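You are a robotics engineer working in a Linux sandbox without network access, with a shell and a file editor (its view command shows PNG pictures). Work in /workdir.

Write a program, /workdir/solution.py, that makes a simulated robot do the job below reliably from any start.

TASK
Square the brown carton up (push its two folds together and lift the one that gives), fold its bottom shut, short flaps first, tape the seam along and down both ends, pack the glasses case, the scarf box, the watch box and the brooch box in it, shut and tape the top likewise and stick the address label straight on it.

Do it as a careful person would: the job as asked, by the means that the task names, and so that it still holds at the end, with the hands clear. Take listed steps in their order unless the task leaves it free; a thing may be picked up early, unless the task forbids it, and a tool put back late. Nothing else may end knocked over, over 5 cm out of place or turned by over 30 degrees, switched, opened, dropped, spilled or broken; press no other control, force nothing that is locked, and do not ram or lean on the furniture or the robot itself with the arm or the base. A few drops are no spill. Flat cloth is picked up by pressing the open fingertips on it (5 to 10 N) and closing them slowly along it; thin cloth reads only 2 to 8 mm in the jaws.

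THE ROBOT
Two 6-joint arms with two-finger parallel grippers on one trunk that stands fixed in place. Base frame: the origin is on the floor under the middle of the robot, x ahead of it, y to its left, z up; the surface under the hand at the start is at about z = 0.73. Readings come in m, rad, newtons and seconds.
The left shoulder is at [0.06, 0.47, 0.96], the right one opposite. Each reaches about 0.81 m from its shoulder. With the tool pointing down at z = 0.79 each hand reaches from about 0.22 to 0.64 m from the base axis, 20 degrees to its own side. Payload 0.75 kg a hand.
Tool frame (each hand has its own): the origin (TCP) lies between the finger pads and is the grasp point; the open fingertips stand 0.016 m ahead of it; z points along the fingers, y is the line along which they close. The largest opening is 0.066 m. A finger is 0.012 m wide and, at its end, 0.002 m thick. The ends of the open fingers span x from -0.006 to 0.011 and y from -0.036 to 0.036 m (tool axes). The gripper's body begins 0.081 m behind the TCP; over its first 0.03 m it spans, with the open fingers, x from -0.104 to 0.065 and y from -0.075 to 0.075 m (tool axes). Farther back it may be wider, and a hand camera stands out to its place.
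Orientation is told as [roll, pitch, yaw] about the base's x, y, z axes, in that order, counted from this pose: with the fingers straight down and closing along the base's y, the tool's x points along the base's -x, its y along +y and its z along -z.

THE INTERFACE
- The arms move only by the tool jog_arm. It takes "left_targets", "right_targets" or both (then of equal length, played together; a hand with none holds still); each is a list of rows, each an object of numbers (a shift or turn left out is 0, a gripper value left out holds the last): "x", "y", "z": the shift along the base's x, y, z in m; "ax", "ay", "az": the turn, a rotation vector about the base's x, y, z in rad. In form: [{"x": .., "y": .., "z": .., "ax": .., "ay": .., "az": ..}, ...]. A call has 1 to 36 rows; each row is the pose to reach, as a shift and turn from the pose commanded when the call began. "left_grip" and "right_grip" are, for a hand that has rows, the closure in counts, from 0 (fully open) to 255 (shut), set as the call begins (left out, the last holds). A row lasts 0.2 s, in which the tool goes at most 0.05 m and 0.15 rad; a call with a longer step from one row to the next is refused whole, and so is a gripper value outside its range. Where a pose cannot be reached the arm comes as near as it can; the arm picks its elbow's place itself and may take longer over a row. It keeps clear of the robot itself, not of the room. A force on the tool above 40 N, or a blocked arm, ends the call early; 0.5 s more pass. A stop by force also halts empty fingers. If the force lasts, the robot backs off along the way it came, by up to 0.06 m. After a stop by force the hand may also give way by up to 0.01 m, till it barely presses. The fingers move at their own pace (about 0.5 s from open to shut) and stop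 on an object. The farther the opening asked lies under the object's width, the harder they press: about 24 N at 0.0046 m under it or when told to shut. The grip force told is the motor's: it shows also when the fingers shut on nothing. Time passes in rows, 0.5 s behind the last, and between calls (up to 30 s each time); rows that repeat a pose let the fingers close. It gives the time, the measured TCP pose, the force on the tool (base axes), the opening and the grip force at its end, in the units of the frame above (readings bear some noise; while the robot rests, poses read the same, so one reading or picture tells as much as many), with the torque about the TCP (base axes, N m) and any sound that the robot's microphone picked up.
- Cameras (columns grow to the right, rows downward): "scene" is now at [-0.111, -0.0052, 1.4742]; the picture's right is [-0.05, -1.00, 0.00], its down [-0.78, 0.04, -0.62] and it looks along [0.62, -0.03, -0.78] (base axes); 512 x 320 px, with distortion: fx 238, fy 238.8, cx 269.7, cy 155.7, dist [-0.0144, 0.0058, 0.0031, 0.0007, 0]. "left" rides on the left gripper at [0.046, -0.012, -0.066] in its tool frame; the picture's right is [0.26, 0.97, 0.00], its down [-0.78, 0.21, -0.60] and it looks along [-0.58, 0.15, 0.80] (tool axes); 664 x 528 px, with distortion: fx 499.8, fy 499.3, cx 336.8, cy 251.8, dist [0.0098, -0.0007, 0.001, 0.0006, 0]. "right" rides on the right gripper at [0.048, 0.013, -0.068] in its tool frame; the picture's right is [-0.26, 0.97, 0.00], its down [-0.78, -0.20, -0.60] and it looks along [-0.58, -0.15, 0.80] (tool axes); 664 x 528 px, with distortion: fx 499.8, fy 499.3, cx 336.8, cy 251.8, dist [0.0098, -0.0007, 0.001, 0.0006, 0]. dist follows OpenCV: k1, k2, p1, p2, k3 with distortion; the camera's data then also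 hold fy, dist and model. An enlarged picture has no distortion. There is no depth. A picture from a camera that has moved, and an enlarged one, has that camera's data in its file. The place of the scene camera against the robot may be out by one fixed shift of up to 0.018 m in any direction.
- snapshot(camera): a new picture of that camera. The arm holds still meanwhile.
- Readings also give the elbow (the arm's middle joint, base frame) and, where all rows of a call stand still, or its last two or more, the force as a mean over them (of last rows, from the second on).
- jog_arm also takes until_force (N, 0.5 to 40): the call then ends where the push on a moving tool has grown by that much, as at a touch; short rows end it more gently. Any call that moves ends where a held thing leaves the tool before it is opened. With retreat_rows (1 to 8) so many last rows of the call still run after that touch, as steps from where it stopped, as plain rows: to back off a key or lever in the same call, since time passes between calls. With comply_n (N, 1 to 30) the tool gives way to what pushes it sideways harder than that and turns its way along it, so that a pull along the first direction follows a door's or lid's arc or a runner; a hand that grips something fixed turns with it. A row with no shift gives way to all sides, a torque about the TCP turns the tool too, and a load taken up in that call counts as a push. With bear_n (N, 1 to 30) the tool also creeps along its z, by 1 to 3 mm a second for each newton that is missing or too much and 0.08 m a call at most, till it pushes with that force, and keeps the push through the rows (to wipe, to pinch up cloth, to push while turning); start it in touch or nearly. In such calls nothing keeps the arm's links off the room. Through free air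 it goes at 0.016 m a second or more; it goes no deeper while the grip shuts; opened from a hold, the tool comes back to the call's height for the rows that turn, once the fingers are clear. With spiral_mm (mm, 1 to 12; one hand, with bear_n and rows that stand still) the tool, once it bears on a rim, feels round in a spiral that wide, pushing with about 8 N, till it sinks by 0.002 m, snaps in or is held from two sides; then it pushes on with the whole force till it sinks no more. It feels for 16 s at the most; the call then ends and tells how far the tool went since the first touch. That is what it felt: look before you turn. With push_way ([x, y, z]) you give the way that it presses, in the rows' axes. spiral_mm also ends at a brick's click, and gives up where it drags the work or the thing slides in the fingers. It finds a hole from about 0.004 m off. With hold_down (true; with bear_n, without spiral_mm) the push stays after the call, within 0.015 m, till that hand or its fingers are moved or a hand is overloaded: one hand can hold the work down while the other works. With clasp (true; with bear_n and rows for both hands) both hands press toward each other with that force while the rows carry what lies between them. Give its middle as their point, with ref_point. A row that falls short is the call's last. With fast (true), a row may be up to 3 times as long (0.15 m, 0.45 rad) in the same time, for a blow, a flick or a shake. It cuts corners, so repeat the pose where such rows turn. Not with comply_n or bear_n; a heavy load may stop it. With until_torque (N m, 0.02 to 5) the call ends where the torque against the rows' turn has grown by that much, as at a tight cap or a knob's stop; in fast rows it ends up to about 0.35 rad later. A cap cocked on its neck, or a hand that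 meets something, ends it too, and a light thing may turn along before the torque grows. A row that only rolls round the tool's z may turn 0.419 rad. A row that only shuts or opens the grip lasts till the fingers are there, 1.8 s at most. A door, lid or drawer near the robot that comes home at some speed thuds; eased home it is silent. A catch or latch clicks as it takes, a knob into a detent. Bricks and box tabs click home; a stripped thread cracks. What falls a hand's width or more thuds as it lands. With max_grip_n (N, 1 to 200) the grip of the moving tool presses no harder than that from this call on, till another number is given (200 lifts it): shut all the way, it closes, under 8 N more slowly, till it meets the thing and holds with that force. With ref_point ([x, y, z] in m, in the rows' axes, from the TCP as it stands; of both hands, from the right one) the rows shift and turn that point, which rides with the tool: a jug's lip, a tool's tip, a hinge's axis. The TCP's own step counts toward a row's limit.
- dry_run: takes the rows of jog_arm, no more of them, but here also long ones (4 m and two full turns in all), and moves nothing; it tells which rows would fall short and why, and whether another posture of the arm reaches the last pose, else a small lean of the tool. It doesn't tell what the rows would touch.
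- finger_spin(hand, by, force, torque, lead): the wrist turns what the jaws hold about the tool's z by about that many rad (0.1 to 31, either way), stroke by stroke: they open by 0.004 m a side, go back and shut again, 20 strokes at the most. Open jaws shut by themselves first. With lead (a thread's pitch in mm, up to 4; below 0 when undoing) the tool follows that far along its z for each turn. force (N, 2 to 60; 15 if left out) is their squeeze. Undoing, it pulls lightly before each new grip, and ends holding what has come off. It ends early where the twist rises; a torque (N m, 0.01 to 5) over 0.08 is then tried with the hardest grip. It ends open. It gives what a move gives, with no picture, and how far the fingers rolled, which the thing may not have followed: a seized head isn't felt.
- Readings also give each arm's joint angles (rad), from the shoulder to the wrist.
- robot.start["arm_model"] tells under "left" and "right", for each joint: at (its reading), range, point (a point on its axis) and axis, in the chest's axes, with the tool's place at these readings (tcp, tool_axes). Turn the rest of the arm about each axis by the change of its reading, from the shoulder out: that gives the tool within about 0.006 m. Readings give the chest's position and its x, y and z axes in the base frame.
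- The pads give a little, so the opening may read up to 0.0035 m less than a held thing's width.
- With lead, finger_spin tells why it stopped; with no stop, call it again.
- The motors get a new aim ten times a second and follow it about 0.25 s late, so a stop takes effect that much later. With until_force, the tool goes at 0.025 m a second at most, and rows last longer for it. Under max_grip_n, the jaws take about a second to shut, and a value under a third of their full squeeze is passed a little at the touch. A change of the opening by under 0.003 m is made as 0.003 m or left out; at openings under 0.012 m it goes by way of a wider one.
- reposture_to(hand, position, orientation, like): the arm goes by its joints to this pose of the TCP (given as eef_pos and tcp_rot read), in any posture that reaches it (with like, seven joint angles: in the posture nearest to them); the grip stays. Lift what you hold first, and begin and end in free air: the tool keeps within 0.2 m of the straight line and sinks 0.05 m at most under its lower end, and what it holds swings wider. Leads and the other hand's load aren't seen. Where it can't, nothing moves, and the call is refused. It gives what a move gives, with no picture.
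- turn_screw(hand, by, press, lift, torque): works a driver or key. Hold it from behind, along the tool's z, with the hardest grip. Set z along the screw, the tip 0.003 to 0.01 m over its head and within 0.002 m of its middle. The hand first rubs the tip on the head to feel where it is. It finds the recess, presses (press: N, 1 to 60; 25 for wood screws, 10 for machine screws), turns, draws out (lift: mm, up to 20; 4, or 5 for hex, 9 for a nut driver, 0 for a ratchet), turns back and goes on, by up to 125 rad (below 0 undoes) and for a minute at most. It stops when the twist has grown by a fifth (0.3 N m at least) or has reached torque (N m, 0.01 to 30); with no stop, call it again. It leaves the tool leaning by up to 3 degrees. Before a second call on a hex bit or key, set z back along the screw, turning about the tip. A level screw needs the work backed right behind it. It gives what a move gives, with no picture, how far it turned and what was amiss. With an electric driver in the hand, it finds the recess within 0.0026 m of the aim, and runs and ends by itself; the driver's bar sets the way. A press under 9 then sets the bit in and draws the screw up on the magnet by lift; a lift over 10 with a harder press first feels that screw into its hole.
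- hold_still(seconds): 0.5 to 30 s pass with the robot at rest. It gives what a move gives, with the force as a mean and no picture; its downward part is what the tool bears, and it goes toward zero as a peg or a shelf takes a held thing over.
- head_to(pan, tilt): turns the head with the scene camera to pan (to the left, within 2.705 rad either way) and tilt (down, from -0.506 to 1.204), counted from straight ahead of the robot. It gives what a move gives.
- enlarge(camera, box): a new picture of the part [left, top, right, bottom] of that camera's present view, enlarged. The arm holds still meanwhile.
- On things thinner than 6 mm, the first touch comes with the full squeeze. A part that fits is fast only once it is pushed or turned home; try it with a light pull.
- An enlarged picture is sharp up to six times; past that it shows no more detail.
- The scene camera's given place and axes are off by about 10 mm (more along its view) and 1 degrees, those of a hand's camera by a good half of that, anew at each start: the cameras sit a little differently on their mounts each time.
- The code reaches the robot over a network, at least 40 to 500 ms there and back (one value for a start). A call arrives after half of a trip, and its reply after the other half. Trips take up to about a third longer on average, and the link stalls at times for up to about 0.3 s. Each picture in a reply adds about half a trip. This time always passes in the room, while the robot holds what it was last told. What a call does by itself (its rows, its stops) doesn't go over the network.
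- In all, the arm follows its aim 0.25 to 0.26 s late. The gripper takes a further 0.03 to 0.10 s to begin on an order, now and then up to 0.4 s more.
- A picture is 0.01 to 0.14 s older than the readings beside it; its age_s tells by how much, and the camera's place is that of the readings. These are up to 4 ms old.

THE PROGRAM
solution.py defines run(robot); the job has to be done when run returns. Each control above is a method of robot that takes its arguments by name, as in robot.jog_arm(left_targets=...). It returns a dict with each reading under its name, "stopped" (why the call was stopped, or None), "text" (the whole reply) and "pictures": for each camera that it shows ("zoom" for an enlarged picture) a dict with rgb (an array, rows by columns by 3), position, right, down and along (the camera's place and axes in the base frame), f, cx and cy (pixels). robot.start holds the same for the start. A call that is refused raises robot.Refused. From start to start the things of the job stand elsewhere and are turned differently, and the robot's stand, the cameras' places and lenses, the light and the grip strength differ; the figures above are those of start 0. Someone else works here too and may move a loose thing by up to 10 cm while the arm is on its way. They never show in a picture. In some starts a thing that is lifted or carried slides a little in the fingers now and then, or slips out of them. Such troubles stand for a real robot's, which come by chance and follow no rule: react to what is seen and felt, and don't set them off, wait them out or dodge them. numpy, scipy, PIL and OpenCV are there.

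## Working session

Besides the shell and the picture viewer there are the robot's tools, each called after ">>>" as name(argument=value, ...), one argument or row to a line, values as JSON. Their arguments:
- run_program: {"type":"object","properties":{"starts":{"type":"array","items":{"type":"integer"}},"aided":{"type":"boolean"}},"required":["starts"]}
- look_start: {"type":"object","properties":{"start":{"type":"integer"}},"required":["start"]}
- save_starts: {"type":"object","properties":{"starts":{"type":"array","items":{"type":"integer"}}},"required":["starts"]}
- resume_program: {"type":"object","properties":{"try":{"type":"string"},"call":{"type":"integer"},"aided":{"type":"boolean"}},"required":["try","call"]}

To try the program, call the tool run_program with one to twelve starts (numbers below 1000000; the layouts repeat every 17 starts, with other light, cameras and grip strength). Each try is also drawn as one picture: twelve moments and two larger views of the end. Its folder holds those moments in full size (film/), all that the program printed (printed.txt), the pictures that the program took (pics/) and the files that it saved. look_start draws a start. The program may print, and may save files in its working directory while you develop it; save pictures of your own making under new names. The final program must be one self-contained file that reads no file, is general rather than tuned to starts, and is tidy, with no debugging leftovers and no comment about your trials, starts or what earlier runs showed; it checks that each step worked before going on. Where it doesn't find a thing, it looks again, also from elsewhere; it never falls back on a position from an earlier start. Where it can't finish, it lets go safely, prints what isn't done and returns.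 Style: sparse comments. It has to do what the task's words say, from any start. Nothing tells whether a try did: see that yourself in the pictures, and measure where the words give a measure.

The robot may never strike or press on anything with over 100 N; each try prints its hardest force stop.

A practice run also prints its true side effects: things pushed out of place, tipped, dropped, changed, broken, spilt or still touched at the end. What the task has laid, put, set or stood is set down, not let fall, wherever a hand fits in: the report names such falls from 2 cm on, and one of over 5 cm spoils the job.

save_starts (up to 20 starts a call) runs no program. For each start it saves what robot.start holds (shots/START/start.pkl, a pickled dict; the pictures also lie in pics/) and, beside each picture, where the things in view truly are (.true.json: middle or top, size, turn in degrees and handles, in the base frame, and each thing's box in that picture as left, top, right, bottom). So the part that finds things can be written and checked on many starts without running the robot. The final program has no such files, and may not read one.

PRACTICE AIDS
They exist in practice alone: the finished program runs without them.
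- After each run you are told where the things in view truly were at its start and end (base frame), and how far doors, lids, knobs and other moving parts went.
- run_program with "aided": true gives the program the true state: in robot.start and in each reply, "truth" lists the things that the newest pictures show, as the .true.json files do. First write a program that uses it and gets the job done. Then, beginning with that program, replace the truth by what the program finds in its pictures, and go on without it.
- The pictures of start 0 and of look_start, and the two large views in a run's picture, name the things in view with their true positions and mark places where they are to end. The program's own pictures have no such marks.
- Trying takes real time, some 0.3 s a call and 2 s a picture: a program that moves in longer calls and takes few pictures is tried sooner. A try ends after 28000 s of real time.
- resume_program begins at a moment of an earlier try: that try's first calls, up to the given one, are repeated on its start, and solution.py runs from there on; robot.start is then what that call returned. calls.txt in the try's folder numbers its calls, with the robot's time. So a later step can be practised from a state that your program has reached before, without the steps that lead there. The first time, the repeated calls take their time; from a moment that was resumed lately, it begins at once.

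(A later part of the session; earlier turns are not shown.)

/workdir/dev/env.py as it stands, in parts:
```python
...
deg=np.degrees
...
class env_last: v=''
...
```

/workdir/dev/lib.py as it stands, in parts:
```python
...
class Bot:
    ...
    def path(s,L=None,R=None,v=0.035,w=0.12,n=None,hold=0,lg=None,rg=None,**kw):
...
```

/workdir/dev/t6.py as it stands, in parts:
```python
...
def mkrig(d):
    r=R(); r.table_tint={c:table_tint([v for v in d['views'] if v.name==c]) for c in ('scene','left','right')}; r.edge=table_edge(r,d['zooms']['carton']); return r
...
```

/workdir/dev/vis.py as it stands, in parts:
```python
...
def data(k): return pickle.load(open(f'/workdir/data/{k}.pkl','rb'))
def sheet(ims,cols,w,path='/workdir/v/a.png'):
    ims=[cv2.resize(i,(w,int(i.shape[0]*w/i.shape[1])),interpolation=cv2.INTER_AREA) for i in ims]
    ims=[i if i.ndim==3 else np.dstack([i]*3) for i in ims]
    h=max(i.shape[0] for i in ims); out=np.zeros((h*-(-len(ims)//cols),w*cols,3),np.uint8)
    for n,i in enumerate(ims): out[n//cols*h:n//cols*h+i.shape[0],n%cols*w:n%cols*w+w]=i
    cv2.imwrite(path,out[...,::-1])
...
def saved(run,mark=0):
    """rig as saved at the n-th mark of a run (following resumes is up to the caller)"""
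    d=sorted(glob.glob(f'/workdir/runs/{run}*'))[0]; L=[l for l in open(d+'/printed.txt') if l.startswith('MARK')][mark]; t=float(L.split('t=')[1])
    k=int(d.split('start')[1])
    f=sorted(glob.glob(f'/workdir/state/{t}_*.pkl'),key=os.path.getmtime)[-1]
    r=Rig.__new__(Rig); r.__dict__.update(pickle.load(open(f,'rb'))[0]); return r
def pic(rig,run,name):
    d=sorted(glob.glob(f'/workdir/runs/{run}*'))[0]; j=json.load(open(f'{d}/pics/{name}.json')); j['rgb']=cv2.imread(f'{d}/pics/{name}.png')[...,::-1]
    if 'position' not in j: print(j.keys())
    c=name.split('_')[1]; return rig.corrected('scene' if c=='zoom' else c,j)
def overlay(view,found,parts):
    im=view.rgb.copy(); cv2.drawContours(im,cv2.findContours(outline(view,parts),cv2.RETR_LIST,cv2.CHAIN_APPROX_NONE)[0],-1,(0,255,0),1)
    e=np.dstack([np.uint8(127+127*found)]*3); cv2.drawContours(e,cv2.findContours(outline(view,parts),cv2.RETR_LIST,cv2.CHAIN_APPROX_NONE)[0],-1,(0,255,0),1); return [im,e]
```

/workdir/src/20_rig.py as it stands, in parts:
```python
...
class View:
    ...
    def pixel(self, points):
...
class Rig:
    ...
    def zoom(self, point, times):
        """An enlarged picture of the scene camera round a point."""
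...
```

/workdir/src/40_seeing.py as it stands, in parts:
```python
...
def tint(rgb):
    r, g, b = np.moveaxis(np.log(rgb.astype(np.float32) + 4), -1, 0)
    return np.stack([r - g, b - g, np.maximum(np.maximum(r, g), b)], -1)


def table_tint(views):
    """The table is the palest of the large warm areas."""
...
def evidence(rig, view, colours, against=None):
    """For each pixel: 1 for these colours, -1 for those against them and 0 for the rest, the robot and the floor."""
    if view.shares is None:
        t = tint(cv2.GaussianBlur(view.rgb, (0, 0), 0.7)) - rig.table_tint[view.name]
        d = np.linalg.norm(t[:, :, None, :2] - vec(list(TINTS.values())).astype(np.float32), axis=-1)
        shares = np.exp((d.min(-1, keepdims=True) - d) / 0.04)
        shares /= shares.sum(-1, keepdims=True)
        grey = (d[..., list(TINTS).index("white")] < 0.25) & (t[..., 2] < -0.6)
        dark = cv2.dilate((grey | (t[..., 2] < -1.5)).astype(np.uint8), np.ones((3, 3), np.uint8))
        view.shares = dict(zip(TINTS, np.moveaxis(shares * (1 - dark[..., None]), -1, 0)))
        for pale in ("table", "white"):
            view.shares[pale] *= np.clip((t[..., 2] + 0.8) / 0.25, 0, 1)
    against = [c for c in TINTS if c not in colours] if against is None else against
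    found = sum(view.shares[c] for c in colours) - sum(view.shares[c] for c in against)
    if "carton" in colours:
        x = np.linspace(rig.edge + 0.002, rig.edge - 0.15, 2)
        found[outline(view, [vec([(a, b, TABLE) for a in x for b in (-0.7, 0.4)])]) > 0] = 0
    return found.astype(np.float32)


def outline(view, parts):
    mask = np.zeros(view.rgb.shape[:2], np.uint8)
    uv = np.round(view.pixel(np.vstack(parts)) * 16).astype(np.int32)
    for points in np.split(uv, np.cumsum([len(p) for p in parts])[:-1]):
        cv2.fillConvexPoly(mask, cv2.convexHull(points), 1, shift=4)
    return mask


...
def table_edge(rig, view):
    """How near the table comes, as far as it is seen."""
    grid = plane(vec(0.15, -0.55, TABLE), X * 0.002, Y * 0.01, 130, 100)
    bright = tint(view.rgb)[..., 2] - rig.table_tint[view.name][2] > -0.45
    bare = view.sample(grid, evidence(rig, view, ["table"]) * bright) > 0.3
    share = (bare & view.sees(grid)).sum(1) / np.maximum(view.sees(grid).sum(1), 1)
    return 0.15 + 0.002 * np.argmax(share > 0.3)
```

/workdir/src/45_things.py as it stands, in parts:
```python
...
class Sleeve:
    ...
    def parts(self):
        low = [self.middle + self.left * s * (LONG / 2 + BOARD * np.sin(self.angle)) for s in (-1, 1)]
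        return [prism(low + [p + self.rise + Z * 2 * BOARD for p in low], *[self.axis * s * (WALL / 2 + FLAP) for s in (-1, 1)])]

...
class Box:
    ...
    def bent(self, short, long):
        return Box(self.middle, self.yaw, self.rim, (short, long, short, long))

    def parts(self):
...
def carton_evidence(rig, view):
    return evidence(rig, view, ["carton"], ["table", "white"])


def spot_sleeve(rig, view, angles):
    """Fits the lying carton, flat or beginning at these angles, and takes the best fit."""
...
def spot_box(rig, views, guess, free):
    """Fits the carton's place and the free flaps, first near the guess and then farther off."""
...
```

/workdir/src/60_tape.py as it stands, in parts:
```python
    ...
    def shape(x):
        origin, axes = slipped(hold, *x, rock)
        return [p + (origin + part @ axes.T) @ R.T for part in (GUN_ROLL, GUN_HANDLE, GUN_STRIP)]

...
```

```bash
cd /workdir; cat dev/t6.py; ls data; ls runs | tail -8
```

```text
from vis import *
class R: pass
def mkrig(d):
    r=R(); r.table_tint={c:table_tint([v for v in d['views'] if v.name==c]) for c in ('scene','left','right')}; r.edge=table_edge(r,d['zooms']['carton']); return r
def tube(x):
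    m,left,a=vec(x[0],x[1],TABLE),heading(x[2]),x[3] if len(x)>3 else rad(2)
    low=[m+left*s*LONG/2 for s in (-1,1)]; up=SHORT*(Z*np.sin(a)-left*np.cos(a))+Z*2*BOARD*.7
    return [prism(low+[p+up for p in low],*[np.cross(Z,left)*s*(WALL/2+FLAP) for s in (-1,1)])]
if __name__=='__main__':
  for k in range(16):
    d=data(k); r=mkrig(d); T=d['truth']; v=d['zooms']['carton']; t=time.time()
    e=evidence(r,v,['carton'],['table','white']); p=patches(v,e,.735,.02)[0]
    x=fit([(v,e,tube)],(p[0],p[1]+.085,np.pi/2),(.02,.02,.25))
    c=T['brown carton']; o=f"{k:2d} edge {r.edge:.3f} flat {((x[:2]-c['centre'][:2])*1000).round(1)} {deg(x[2])-180-c['yaw']:.1f} {vec(likeness(v,e,tube(x))).round(2)}"
    v=d['zooms']['items']
    for n,(l,w,h) in SIZES.items():
        e=evidence(r,v,[n]); sh=lambda x:[slab(x,x[2],l,w,TABLE,TABLE+h)]; C=[]
        for p in patches(v,e,TABLE+h*.7,l*w*.3):
            a=max(np.arange(0,np.pi,np.pi/16),key=lambda a:(e*outline(v,sh((p[0],p[1],a)))).sum() if 0 else (e*outline(v,sh(vec(p[0],p[1],a)))).sum())
            x=fit([(v,e,sh)],(p[0],p[1],a),(.005,.005,.15),14); C.append((likeness(v,e,sh(x))[0],x))
        C.sort(key=lambda c:-c[0]); x=C[0][1]
        o+=f" | {((x[:2]-T[n]['centre'][:2])*1000).round(1)} {deg(wrap(x[2]-rad(T[n]['yaw']),np.pi/(1+(l==w)))):.0f} {vec([c[0] for c in C]).round(2)}"
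    print(o.replace('  ',' '),f'{time.time()-t:.1f}s')
0.pkl
1.pkl
10.pkl
11.pkl
12.pkl
13.pkl
14.pkl
15.pkl
2.pkl
3.pkl
4.pkl
5.pkl
6.pkl
7.pkl
8.pkl
9.pkl
hold_311.pkl
hold_343.pkl
lay0.pkl
lay1.pkl
lay10.pkl
lay11.pkl
lay12.pkl
lay13.pkl
lay14.pkl
lay15.pkl
lay2.pkl
lay3.pkl
lay4.pkl
lay5.pkl
lay6.pkl
lay7.pkl
lay8.pkl
lay9.pkl
tr0.pkl
tr1.pkl
tr10.pkl
tr11.pkl
tr12.pkl
tr13.pkl
tr14.pkl
tr15.pkl
tr2.pkl
tr3.pkl
tr4.pkl
tr5.pkl
tr6.pkl
tr7.pkl
tr8.pkl
tr9.pkl
079_start1
080_start7
081_start1
082_start1
083_start7
084_start1
085_start7
086_start1
```

```bash
cd /workdir/dev && cat > t17.py <<'E'
from vis import *
from t6 import mkrig
ims=[]
for k in range(16):
    d=data(k); r=mkrig(d); v=d['zooms']['carton']; T=d['truth']
    t=(tint(cv2.GaussianBlur(v.rgb,(0,0),1.2))-r.table_tint['scene']).astype(np.float32); f=t[...,0]+.45*t[...,1]
    s=layout=pickle.load(open(f'/workdir/data/lay{k}.pkl','rb'))[0]['sleeve']
    ins=outline(v,s.parts()); inn=cv2.erode(ins,np.ones((9,9),np.uint8))>0; ring=(cv2.dilate(ins,np.ones((41,41),np.uint8))>cv2.dilate(ins,np.ones((9,9),np.uint8)))&(evidence(r,v,['table','carton'])>.8)
    print(k,r.table_tint['scene'],np.percentile(f[inn],[10,50,90]),np.percentile(f[ring],[10,50,90,97]))
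    ims.append(np.uint8(np.clip((f+.04)/.12,0,1)*255))
sheet(ims,4,400)
E
python t17.py
```

```text
0 [ 0.147 -0.209  5.142] [0.033 0.042 0.055] [-0.017 -0.001  0.011  0.017]
1 [ 0.119 -0.279  5.313] [0.041 0.052 0.063] [-0.006  0.     0.007  0.009]
2 [ 0.117 -0.178  5.252] [0.03  0.041 0.052] [-0.011 -0.001  0.008  0.016]
3 [ 0.151 -0.27   5.193] [0.05  0.057 0.068] [-0.006  0.001  0.009  0.014]
4 [ 0.136 -0.276  5.226] [0.034 0.048 0.061] [-0.008  0.     0.009  0.013]
5 [ 0.129 -0.182  5.38 ] [0.034 0.043 0.051] [-0.006 -0.     0.005  0.008]
6 [ 0.112 -0.246  5.159] [0.045 0.055 0.066] [-0.009  0.     0.016  0.028]
7 [ 0.106 -0.182  5.142] [0.035 0.051 0.069] [-0.006  0.     0.014  0.032]
8 [ 0.122 -0.226  5.323] [0.039 0.05  0.059] [-0.008 -0.     0.006  0.01 ]
9 [ 0.132 -0.22   5.308] [0.041 0.05  0.057] [-0.006  0.     0.007  0.021]
10 [ 0.166 -0.219  5.412] [0.033 0.042 0.049] [-0.011 -0.     0.012  0.021]
11 [ 0.104 -0.216  5.438] [0.033 0.042 0.051] [-0.005  0.001  0.01   0.014]
12 [ 0.127 -0.232  5.263] [0.043 0.055 0.066] [-0.008 -0.     0.008  0.023]
13 [ 0.146 -0.225  5.323] [0.03  0.041 0.056] [-0.009 -0.002  0.008  0.045]
14 [ 0.12  -0.214  5.252] [0.04  0.051 0.061] [-0.008 -0.001  0.007  0.012]
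15 [ 0.166 -0.234  5.159] [0.051 0.065 0.078] [-0.011 -0.001  0.011  0.022]
```

View /workdir/v/a.png

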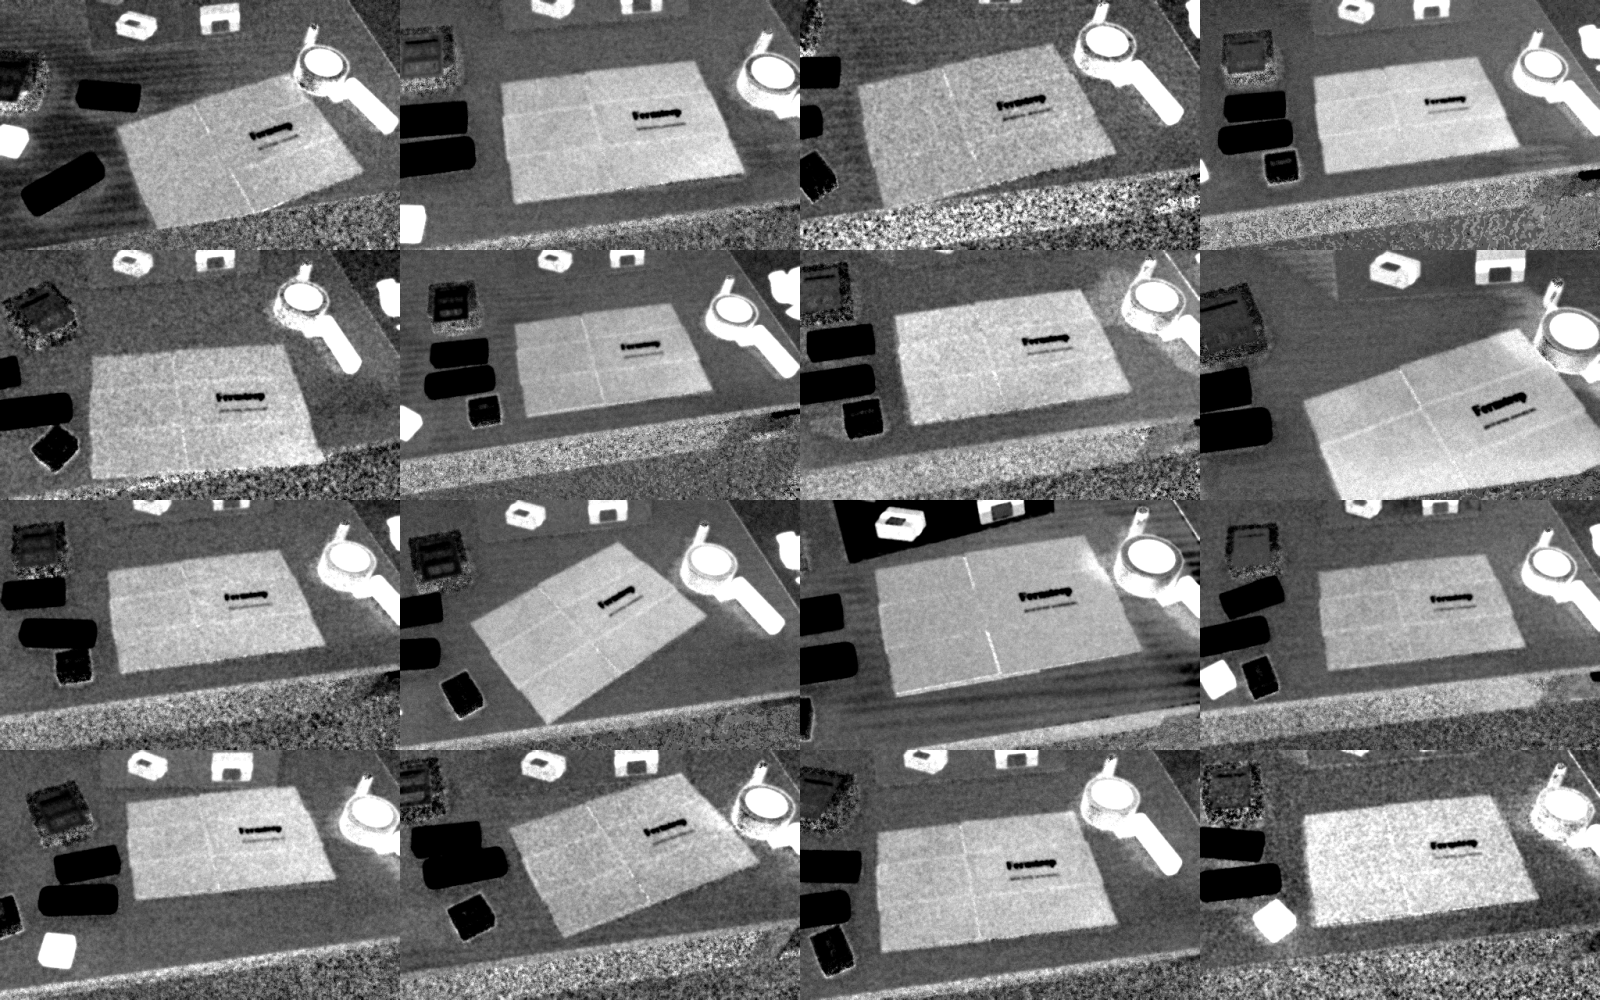

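```bash
cd /workdir && python - <<'E'
import re
p='src/40_seeing.py'; s=open(p).read()
s=s.replace('''        shares /= shares.sum(-1, keepdims=True)
''','''        shares /= shares.sum(-1, keepdims=True)
        # Grain and shade leave this mix of the two tints alone, so it tells card from table.
        card = 0.5 + 0.5 * np.tanh((cv2.GaussianBlur(t[..., 0] + 0.45 * t[..., 1], (0, 0), 1) - 0.023) / 0.011)
        shares[..., :2] = shares[..., :2].sum(-1, keepdims=True) * np.dstack([1 - card, card])
''')
open(p,'w').write(s)
E
cd dev && cat > t18.py <<'E'
from vis import *
from t6 import mkrig
for k in range(16):
    d=data(k); r=mkrig(d); v=d['zooms']['carton']; T=d['truth']
    for w in list(d['zooms'].values()): w.shares=None
    r=mkrig(d)
    old,_,edge=pickle.load(open(f'/workdir/data/lay{k}.pkl','rb')); o=old['sleeve']
    s=spot_sleeve(r,v,[FLAT]); print(k,'edge',round(r.edge-edge,3),s and ((s.middle-o.middle)*1000).round(1),s and round(deg(s.yaw-o.yaw),1),env_last.v)
ims=[]
for run,c in (('085_start7',(.415,-.205,-3)),('086_start1',(.409,-.208,-4))):
    r=saved(run,0); n=[os.path.basename(f)[:-4] for f in sorted(glob.glob(f'/workdir/runs/{run}/pics/*zoom.png'))][-1]
    v=pic(r,run,n); b=spot_box(r,[v],Box(c,rad(c[2]),LOW_RIM).bent(0,-35),[1,3]); print(b.middle,deg(b.yaw),b.flaps,env_last.v)
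    ims+=overlay(v,carton_evidence(r,v),b.parts())
sheet(ims,2,600)
E
python t18.py
```

```text
0 edge 0.0 [ 0.1 -0.1  0. ] -0.3 [0.99  0.699]
1 edge 0.0 [0.1 0.1 0. ] -0.0 [0.985 0.906]
2 edge 0.0 [-0.7  0.1  0. ] -0.2 [0.983 0.771]
3 edge 0.0 [ 0.4 -0.6  0. ] -0.2 [0.989 0.919]
4 edge 0.0 [-0.3 -0.1  0. ] 0.0 [0.994 0.608]
5 edge 0.0 [-0.6 -0.1  0. ] -0.2 [0.995 0.886]
6 edge -0.002 [ 0.3 -0.3  0. ] -0.1 [0.991 0.919]
7 edge 0.0 [-0.  -0.4  0. ] -0.4 [0.982 0.444]
8 edge 0.002 [-0.  -0.4  0. ] -0.0 [0.976 0.891]
9 edge 0.0 [ 0.  -0.7  0. ] -0.2 [0.981 0.898]
10 edge 0.022 [-0.1 -3.   0. ] 0.0 [0.967 0.902]
11 edge 0.0 [ 0.2 -1.4  0. ] 0.4 [0.977 0.854]
12 edge 0.0 [ 0.2 -1.3  0. ] -0.1 [0.993 0.898]
13 edge -0.002 [ 0.3 -0.8  0. ] -0.1 [0.974 0.883]
14 edge 0.0 [-0. -1.  0.] -0.3 [0.992 0.923]
15 edge 0.0 [-0.9  0.4  0. ] 0.1 [0.995 0.915]
[ 0.414 -0.203  0.   ] -2.896652045221637 [  0.    -53.761   0.    -49.622] [0.96  0.831]
[ 0.41  -0.208  0.   ] -4.218849366617409 [  0.    -46.991   0.    -51.126] [0.973 0.891]
```

View /workdir/v/a.png

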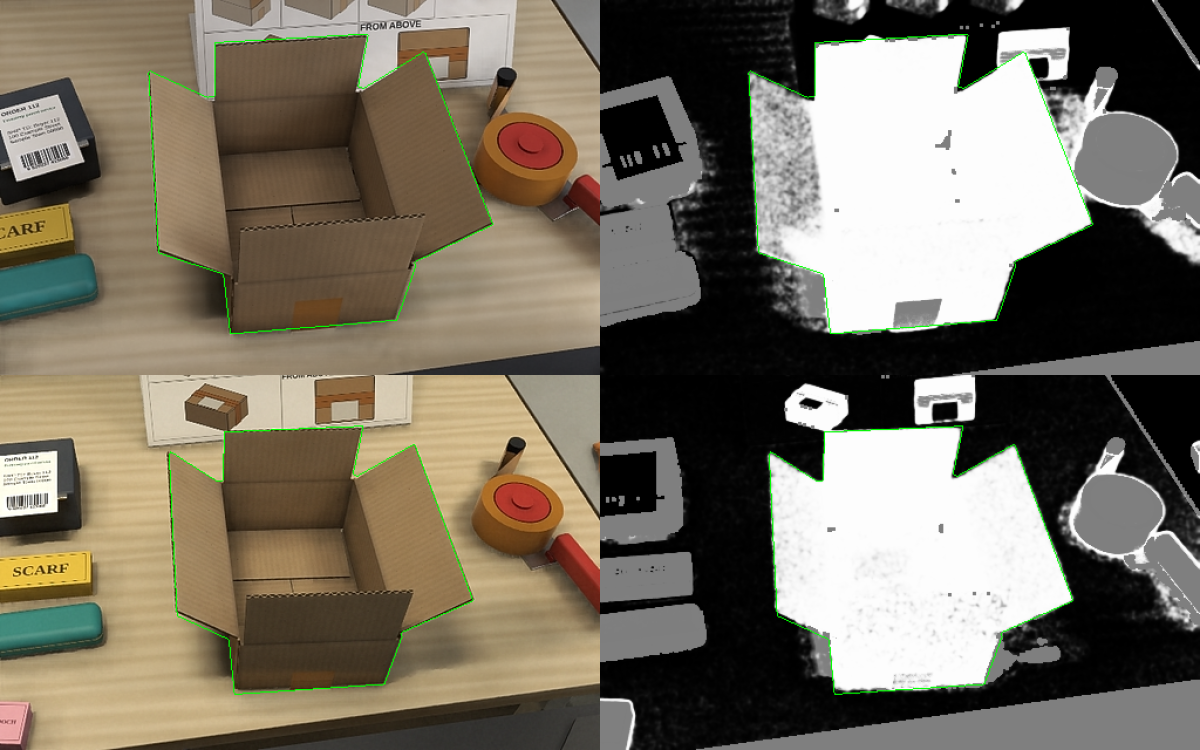

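```bash
cd /workdir/dev && cat > t19.py <<'E'
from vis import *
from t6 import mkrig
ims=[]
for k in (10,7,6):
    d=data(k); v=d['zooms']['all']
    for w in list(d['zooms'].values()): w.shares=None
    r=mkrig(d); e=table_edge(r,v); print(k,r.edge,e,pickle.load(open(f'/workdir/data/lay{k}.pkl','rb'))[2])
    im=v.rgb.copy(); uv=v.pixel(vec([(e,y,TABLE) for y in np.linspace(-.5,.4,20)])).astype(int)
    for u in uv: cv2.circle(im,tuple(map(int,u)),1,(255,0,0),-1)
    ims+=[im,np.uint8(127+127*evidence(r,v,['table']))]
sheet(ims,2,640)
E
python t19.py
```

```text
10 0.242 0.244 0.22
7 0.264 0.23199999999999998 0.264
6 0.302 0.302 0.304
```

View /workdir/v/a.png

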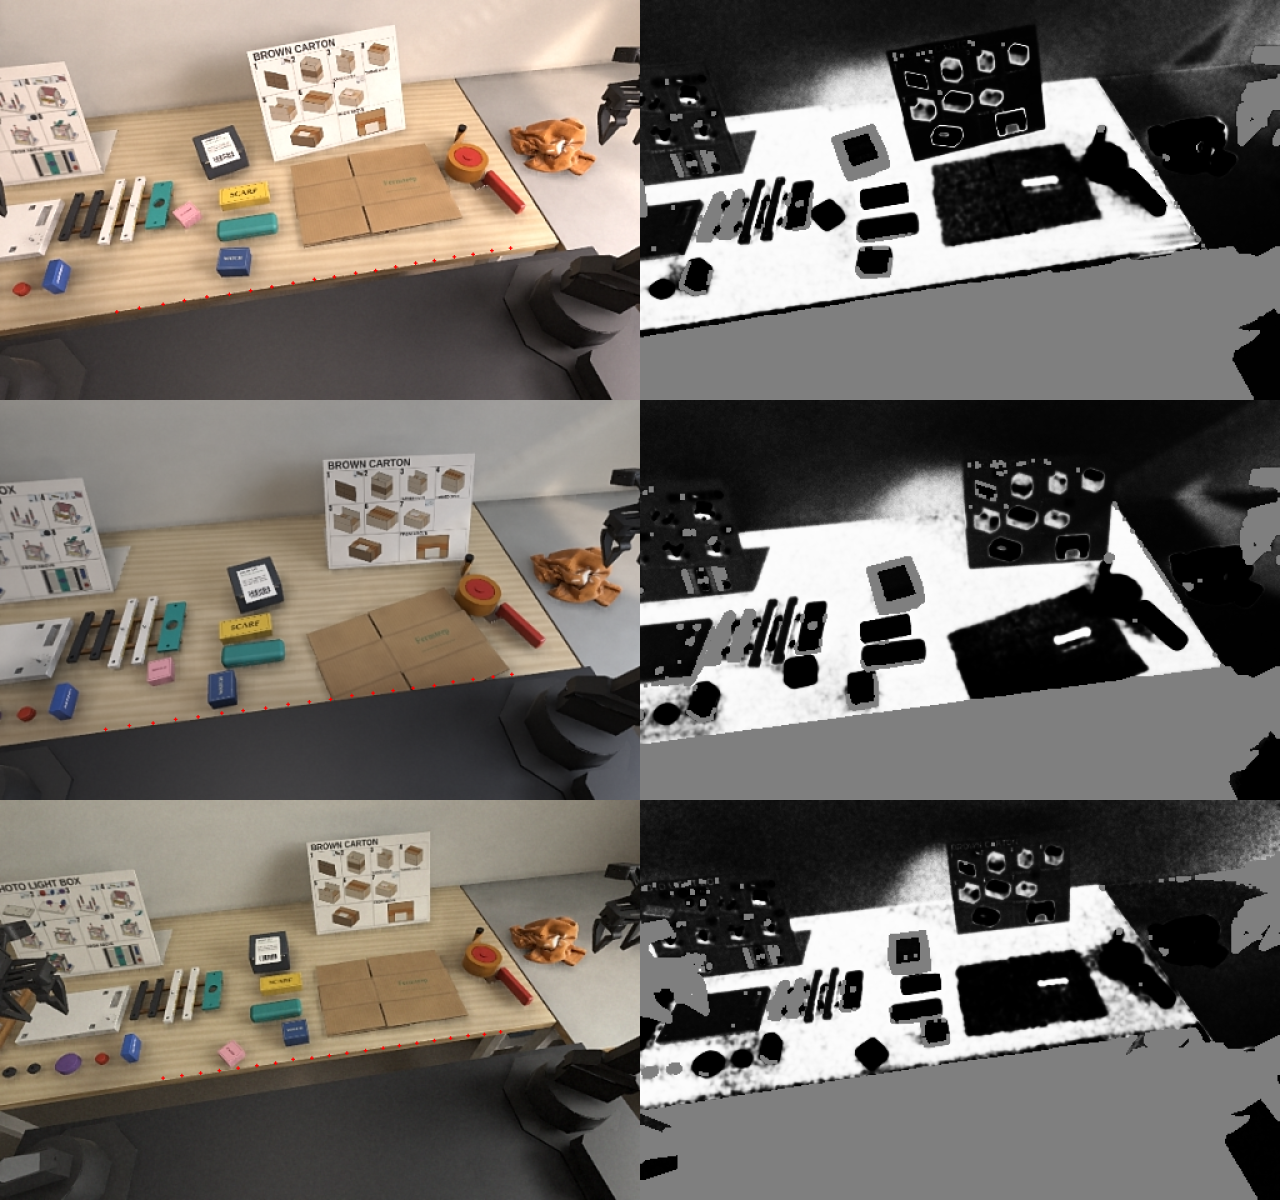

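```bash
cd /workdir && ls runs/ | head -20 | tr '\n' ' '; ls runs/065*/ runs/065*/pics | tr '\n' ' '; cat runs/065*/printed.txt | cut -c1-200 | tail -30; grep -l -i leaflet v/* 2>/dev/null; ls v | head -30
```

```text
002_start1 003_start1 004_start1 005_start1 006_start1 007_start1 008_start1 009_start1 010_start1 011_start1 012_start1 013_start1 014_start1 015_start1 016_start1 017_start1 018_start1 019_start1 020_start1 020_start3 runs/065_start1/: calls.txt film film.png pics printed.txt solution.py  runs/065_start1/pics: 550_zoom.json 550_zoom.png 552_zoom.json 552_zoom.png 559_right.json 559_right.png 560_zoom.json 560_zoom.png 562_right.json 562_right.png 563_zoom.json 563_zoom.png 565_right.json 565_right.png 566_zoom.json 566_zoom.png 568_right.json 568_right.png 569_zoom.json 569_zoom.png 576_zoom.json 576_zoom.png 579_zoom.json 579_zoom.png 581_zoom.json 581_zoom.png 585_zoom.json 585_zoom.png 587_zoom.json 587_zoom.png 589_zoom.json 589_zoom.png 591_zoom.json 591_zoom.png 594_zoom.json 594_zoom.png resumed, mismatch 0.4
skew -10.0
shut tip [0.56  0.112 0.811] w 0.0 ([0.602, 0.115, 0.814], -90.0, 0, [0.805, 0.822])
up tip [0.546 0.112 0.908] w 0.0 ([0.578, 0.115, 0.883], -90.0, 41, [0.848, 0.918])
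(-0.026, 0.062) tip [ 0.396 -0.118  0.901] w 0.0 ([0.427, -0.125, 0.876], -107.0, 42, [0.841, 0.911])
(-0.016, 0.045) tip [ 0.387 -0.116  0.884] w 0.0 ([0.423, -0.124, 0.864], -107.0, 33, [0.835, 0.894])
(-0.005, 0.025) tip [ 0.376 -0.112  0.865] w 0.0 ([0.416, -0.121, 0.855], -107.0, 20, [0.835, 0.874])
(0, 0.008) tip [ 0.371 -0.111  0.849] w 0.0 ([0.413, -0.121, 0.847], -107.0, 6, [0.835, 0.859])
MARK label laid call 497 t=1100.6
pressed tip [ 0.37  -0.11   0.845] w 0.0 ([0.413, -0.119, 0.845], -107.0, 3, [0.834, 0.855])
opened tip [ 0.37  -0.109  0.849] w 0.008 ([0.413, -0.119, 0.845], -107.0, 1, [0.834, 0.855])
out tip [ 0.341 -0.102  0.849] w 0.008 ([0.411, -0.119, 0.835], -107.0, 1, [0.834, 0.836])
press tip [ 0.432 -0.128  0.834] w 0.008 ([0.411, -0.119, 0.835], -107.0, 0, [0.834, 0.835])
press tip [ 0.412 -0.122  0.833] w 0.008 ([0.411, -0.119, 0.835], -107.0, 0, [0.834, 0.835])
press tip [ 0.394 -0.117  0.834] w 0.008 ([0.411, -0.119, 0.835], -107.0, 0, [0.834, 0.835])
press tip [ 0.375 -0.111  0.833] w 0.008 ([0.411, -0.119, 0.835], -107.0, 0, [0.834, 0.835])
a.png
b.png
ov0.png
ov1.png
ov2.png
```

```bash
cd /workdir && python - <<'E'
import sys; sys.path.insert(0,'dev')
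from vis import *
ims=[cv2.imread(f'runs/065_start1/pics/{n}.png')[...,::-1] for n in ('550_zoom','552_zoom','559_right','565_right','568_right','576_zoom','581_zoom','594_zoom')]
f=sorted(glob.glob('runs/085_start7/pics/*zoom.png'))[-1]; i=cv2.imread(f)[...,::-1]; h,w=i.shape[:2]; ims.append(i[:h//3,w//2:w*5//6+30])
sheet(ims,3,530)
E
grep -n -i -A3 "label" start0/pics/000_scene.json | head -20; python - <<'E'
import json,glob
for f in glob.glob('/workdir/shots/1/pics/*scene*.true.json'):
    for t in json.load(open(f)) if isinstance(json.load(open(f)),list) else json.load(open(f)).get('things',[]):
        if 'label' in t['name'] or 'feeder' in t['name']: print(t)
E
```

```text
{'name': 'address label', 'centre': [0.6, 0.115, 0.805], 'size': [0.076, 0.114, 0.0], 'yaw': -90.0, 'tilt': 0, 'foot_top_z': [0.804, 0.806], 'box': [192, 79, 214, 97]}
```

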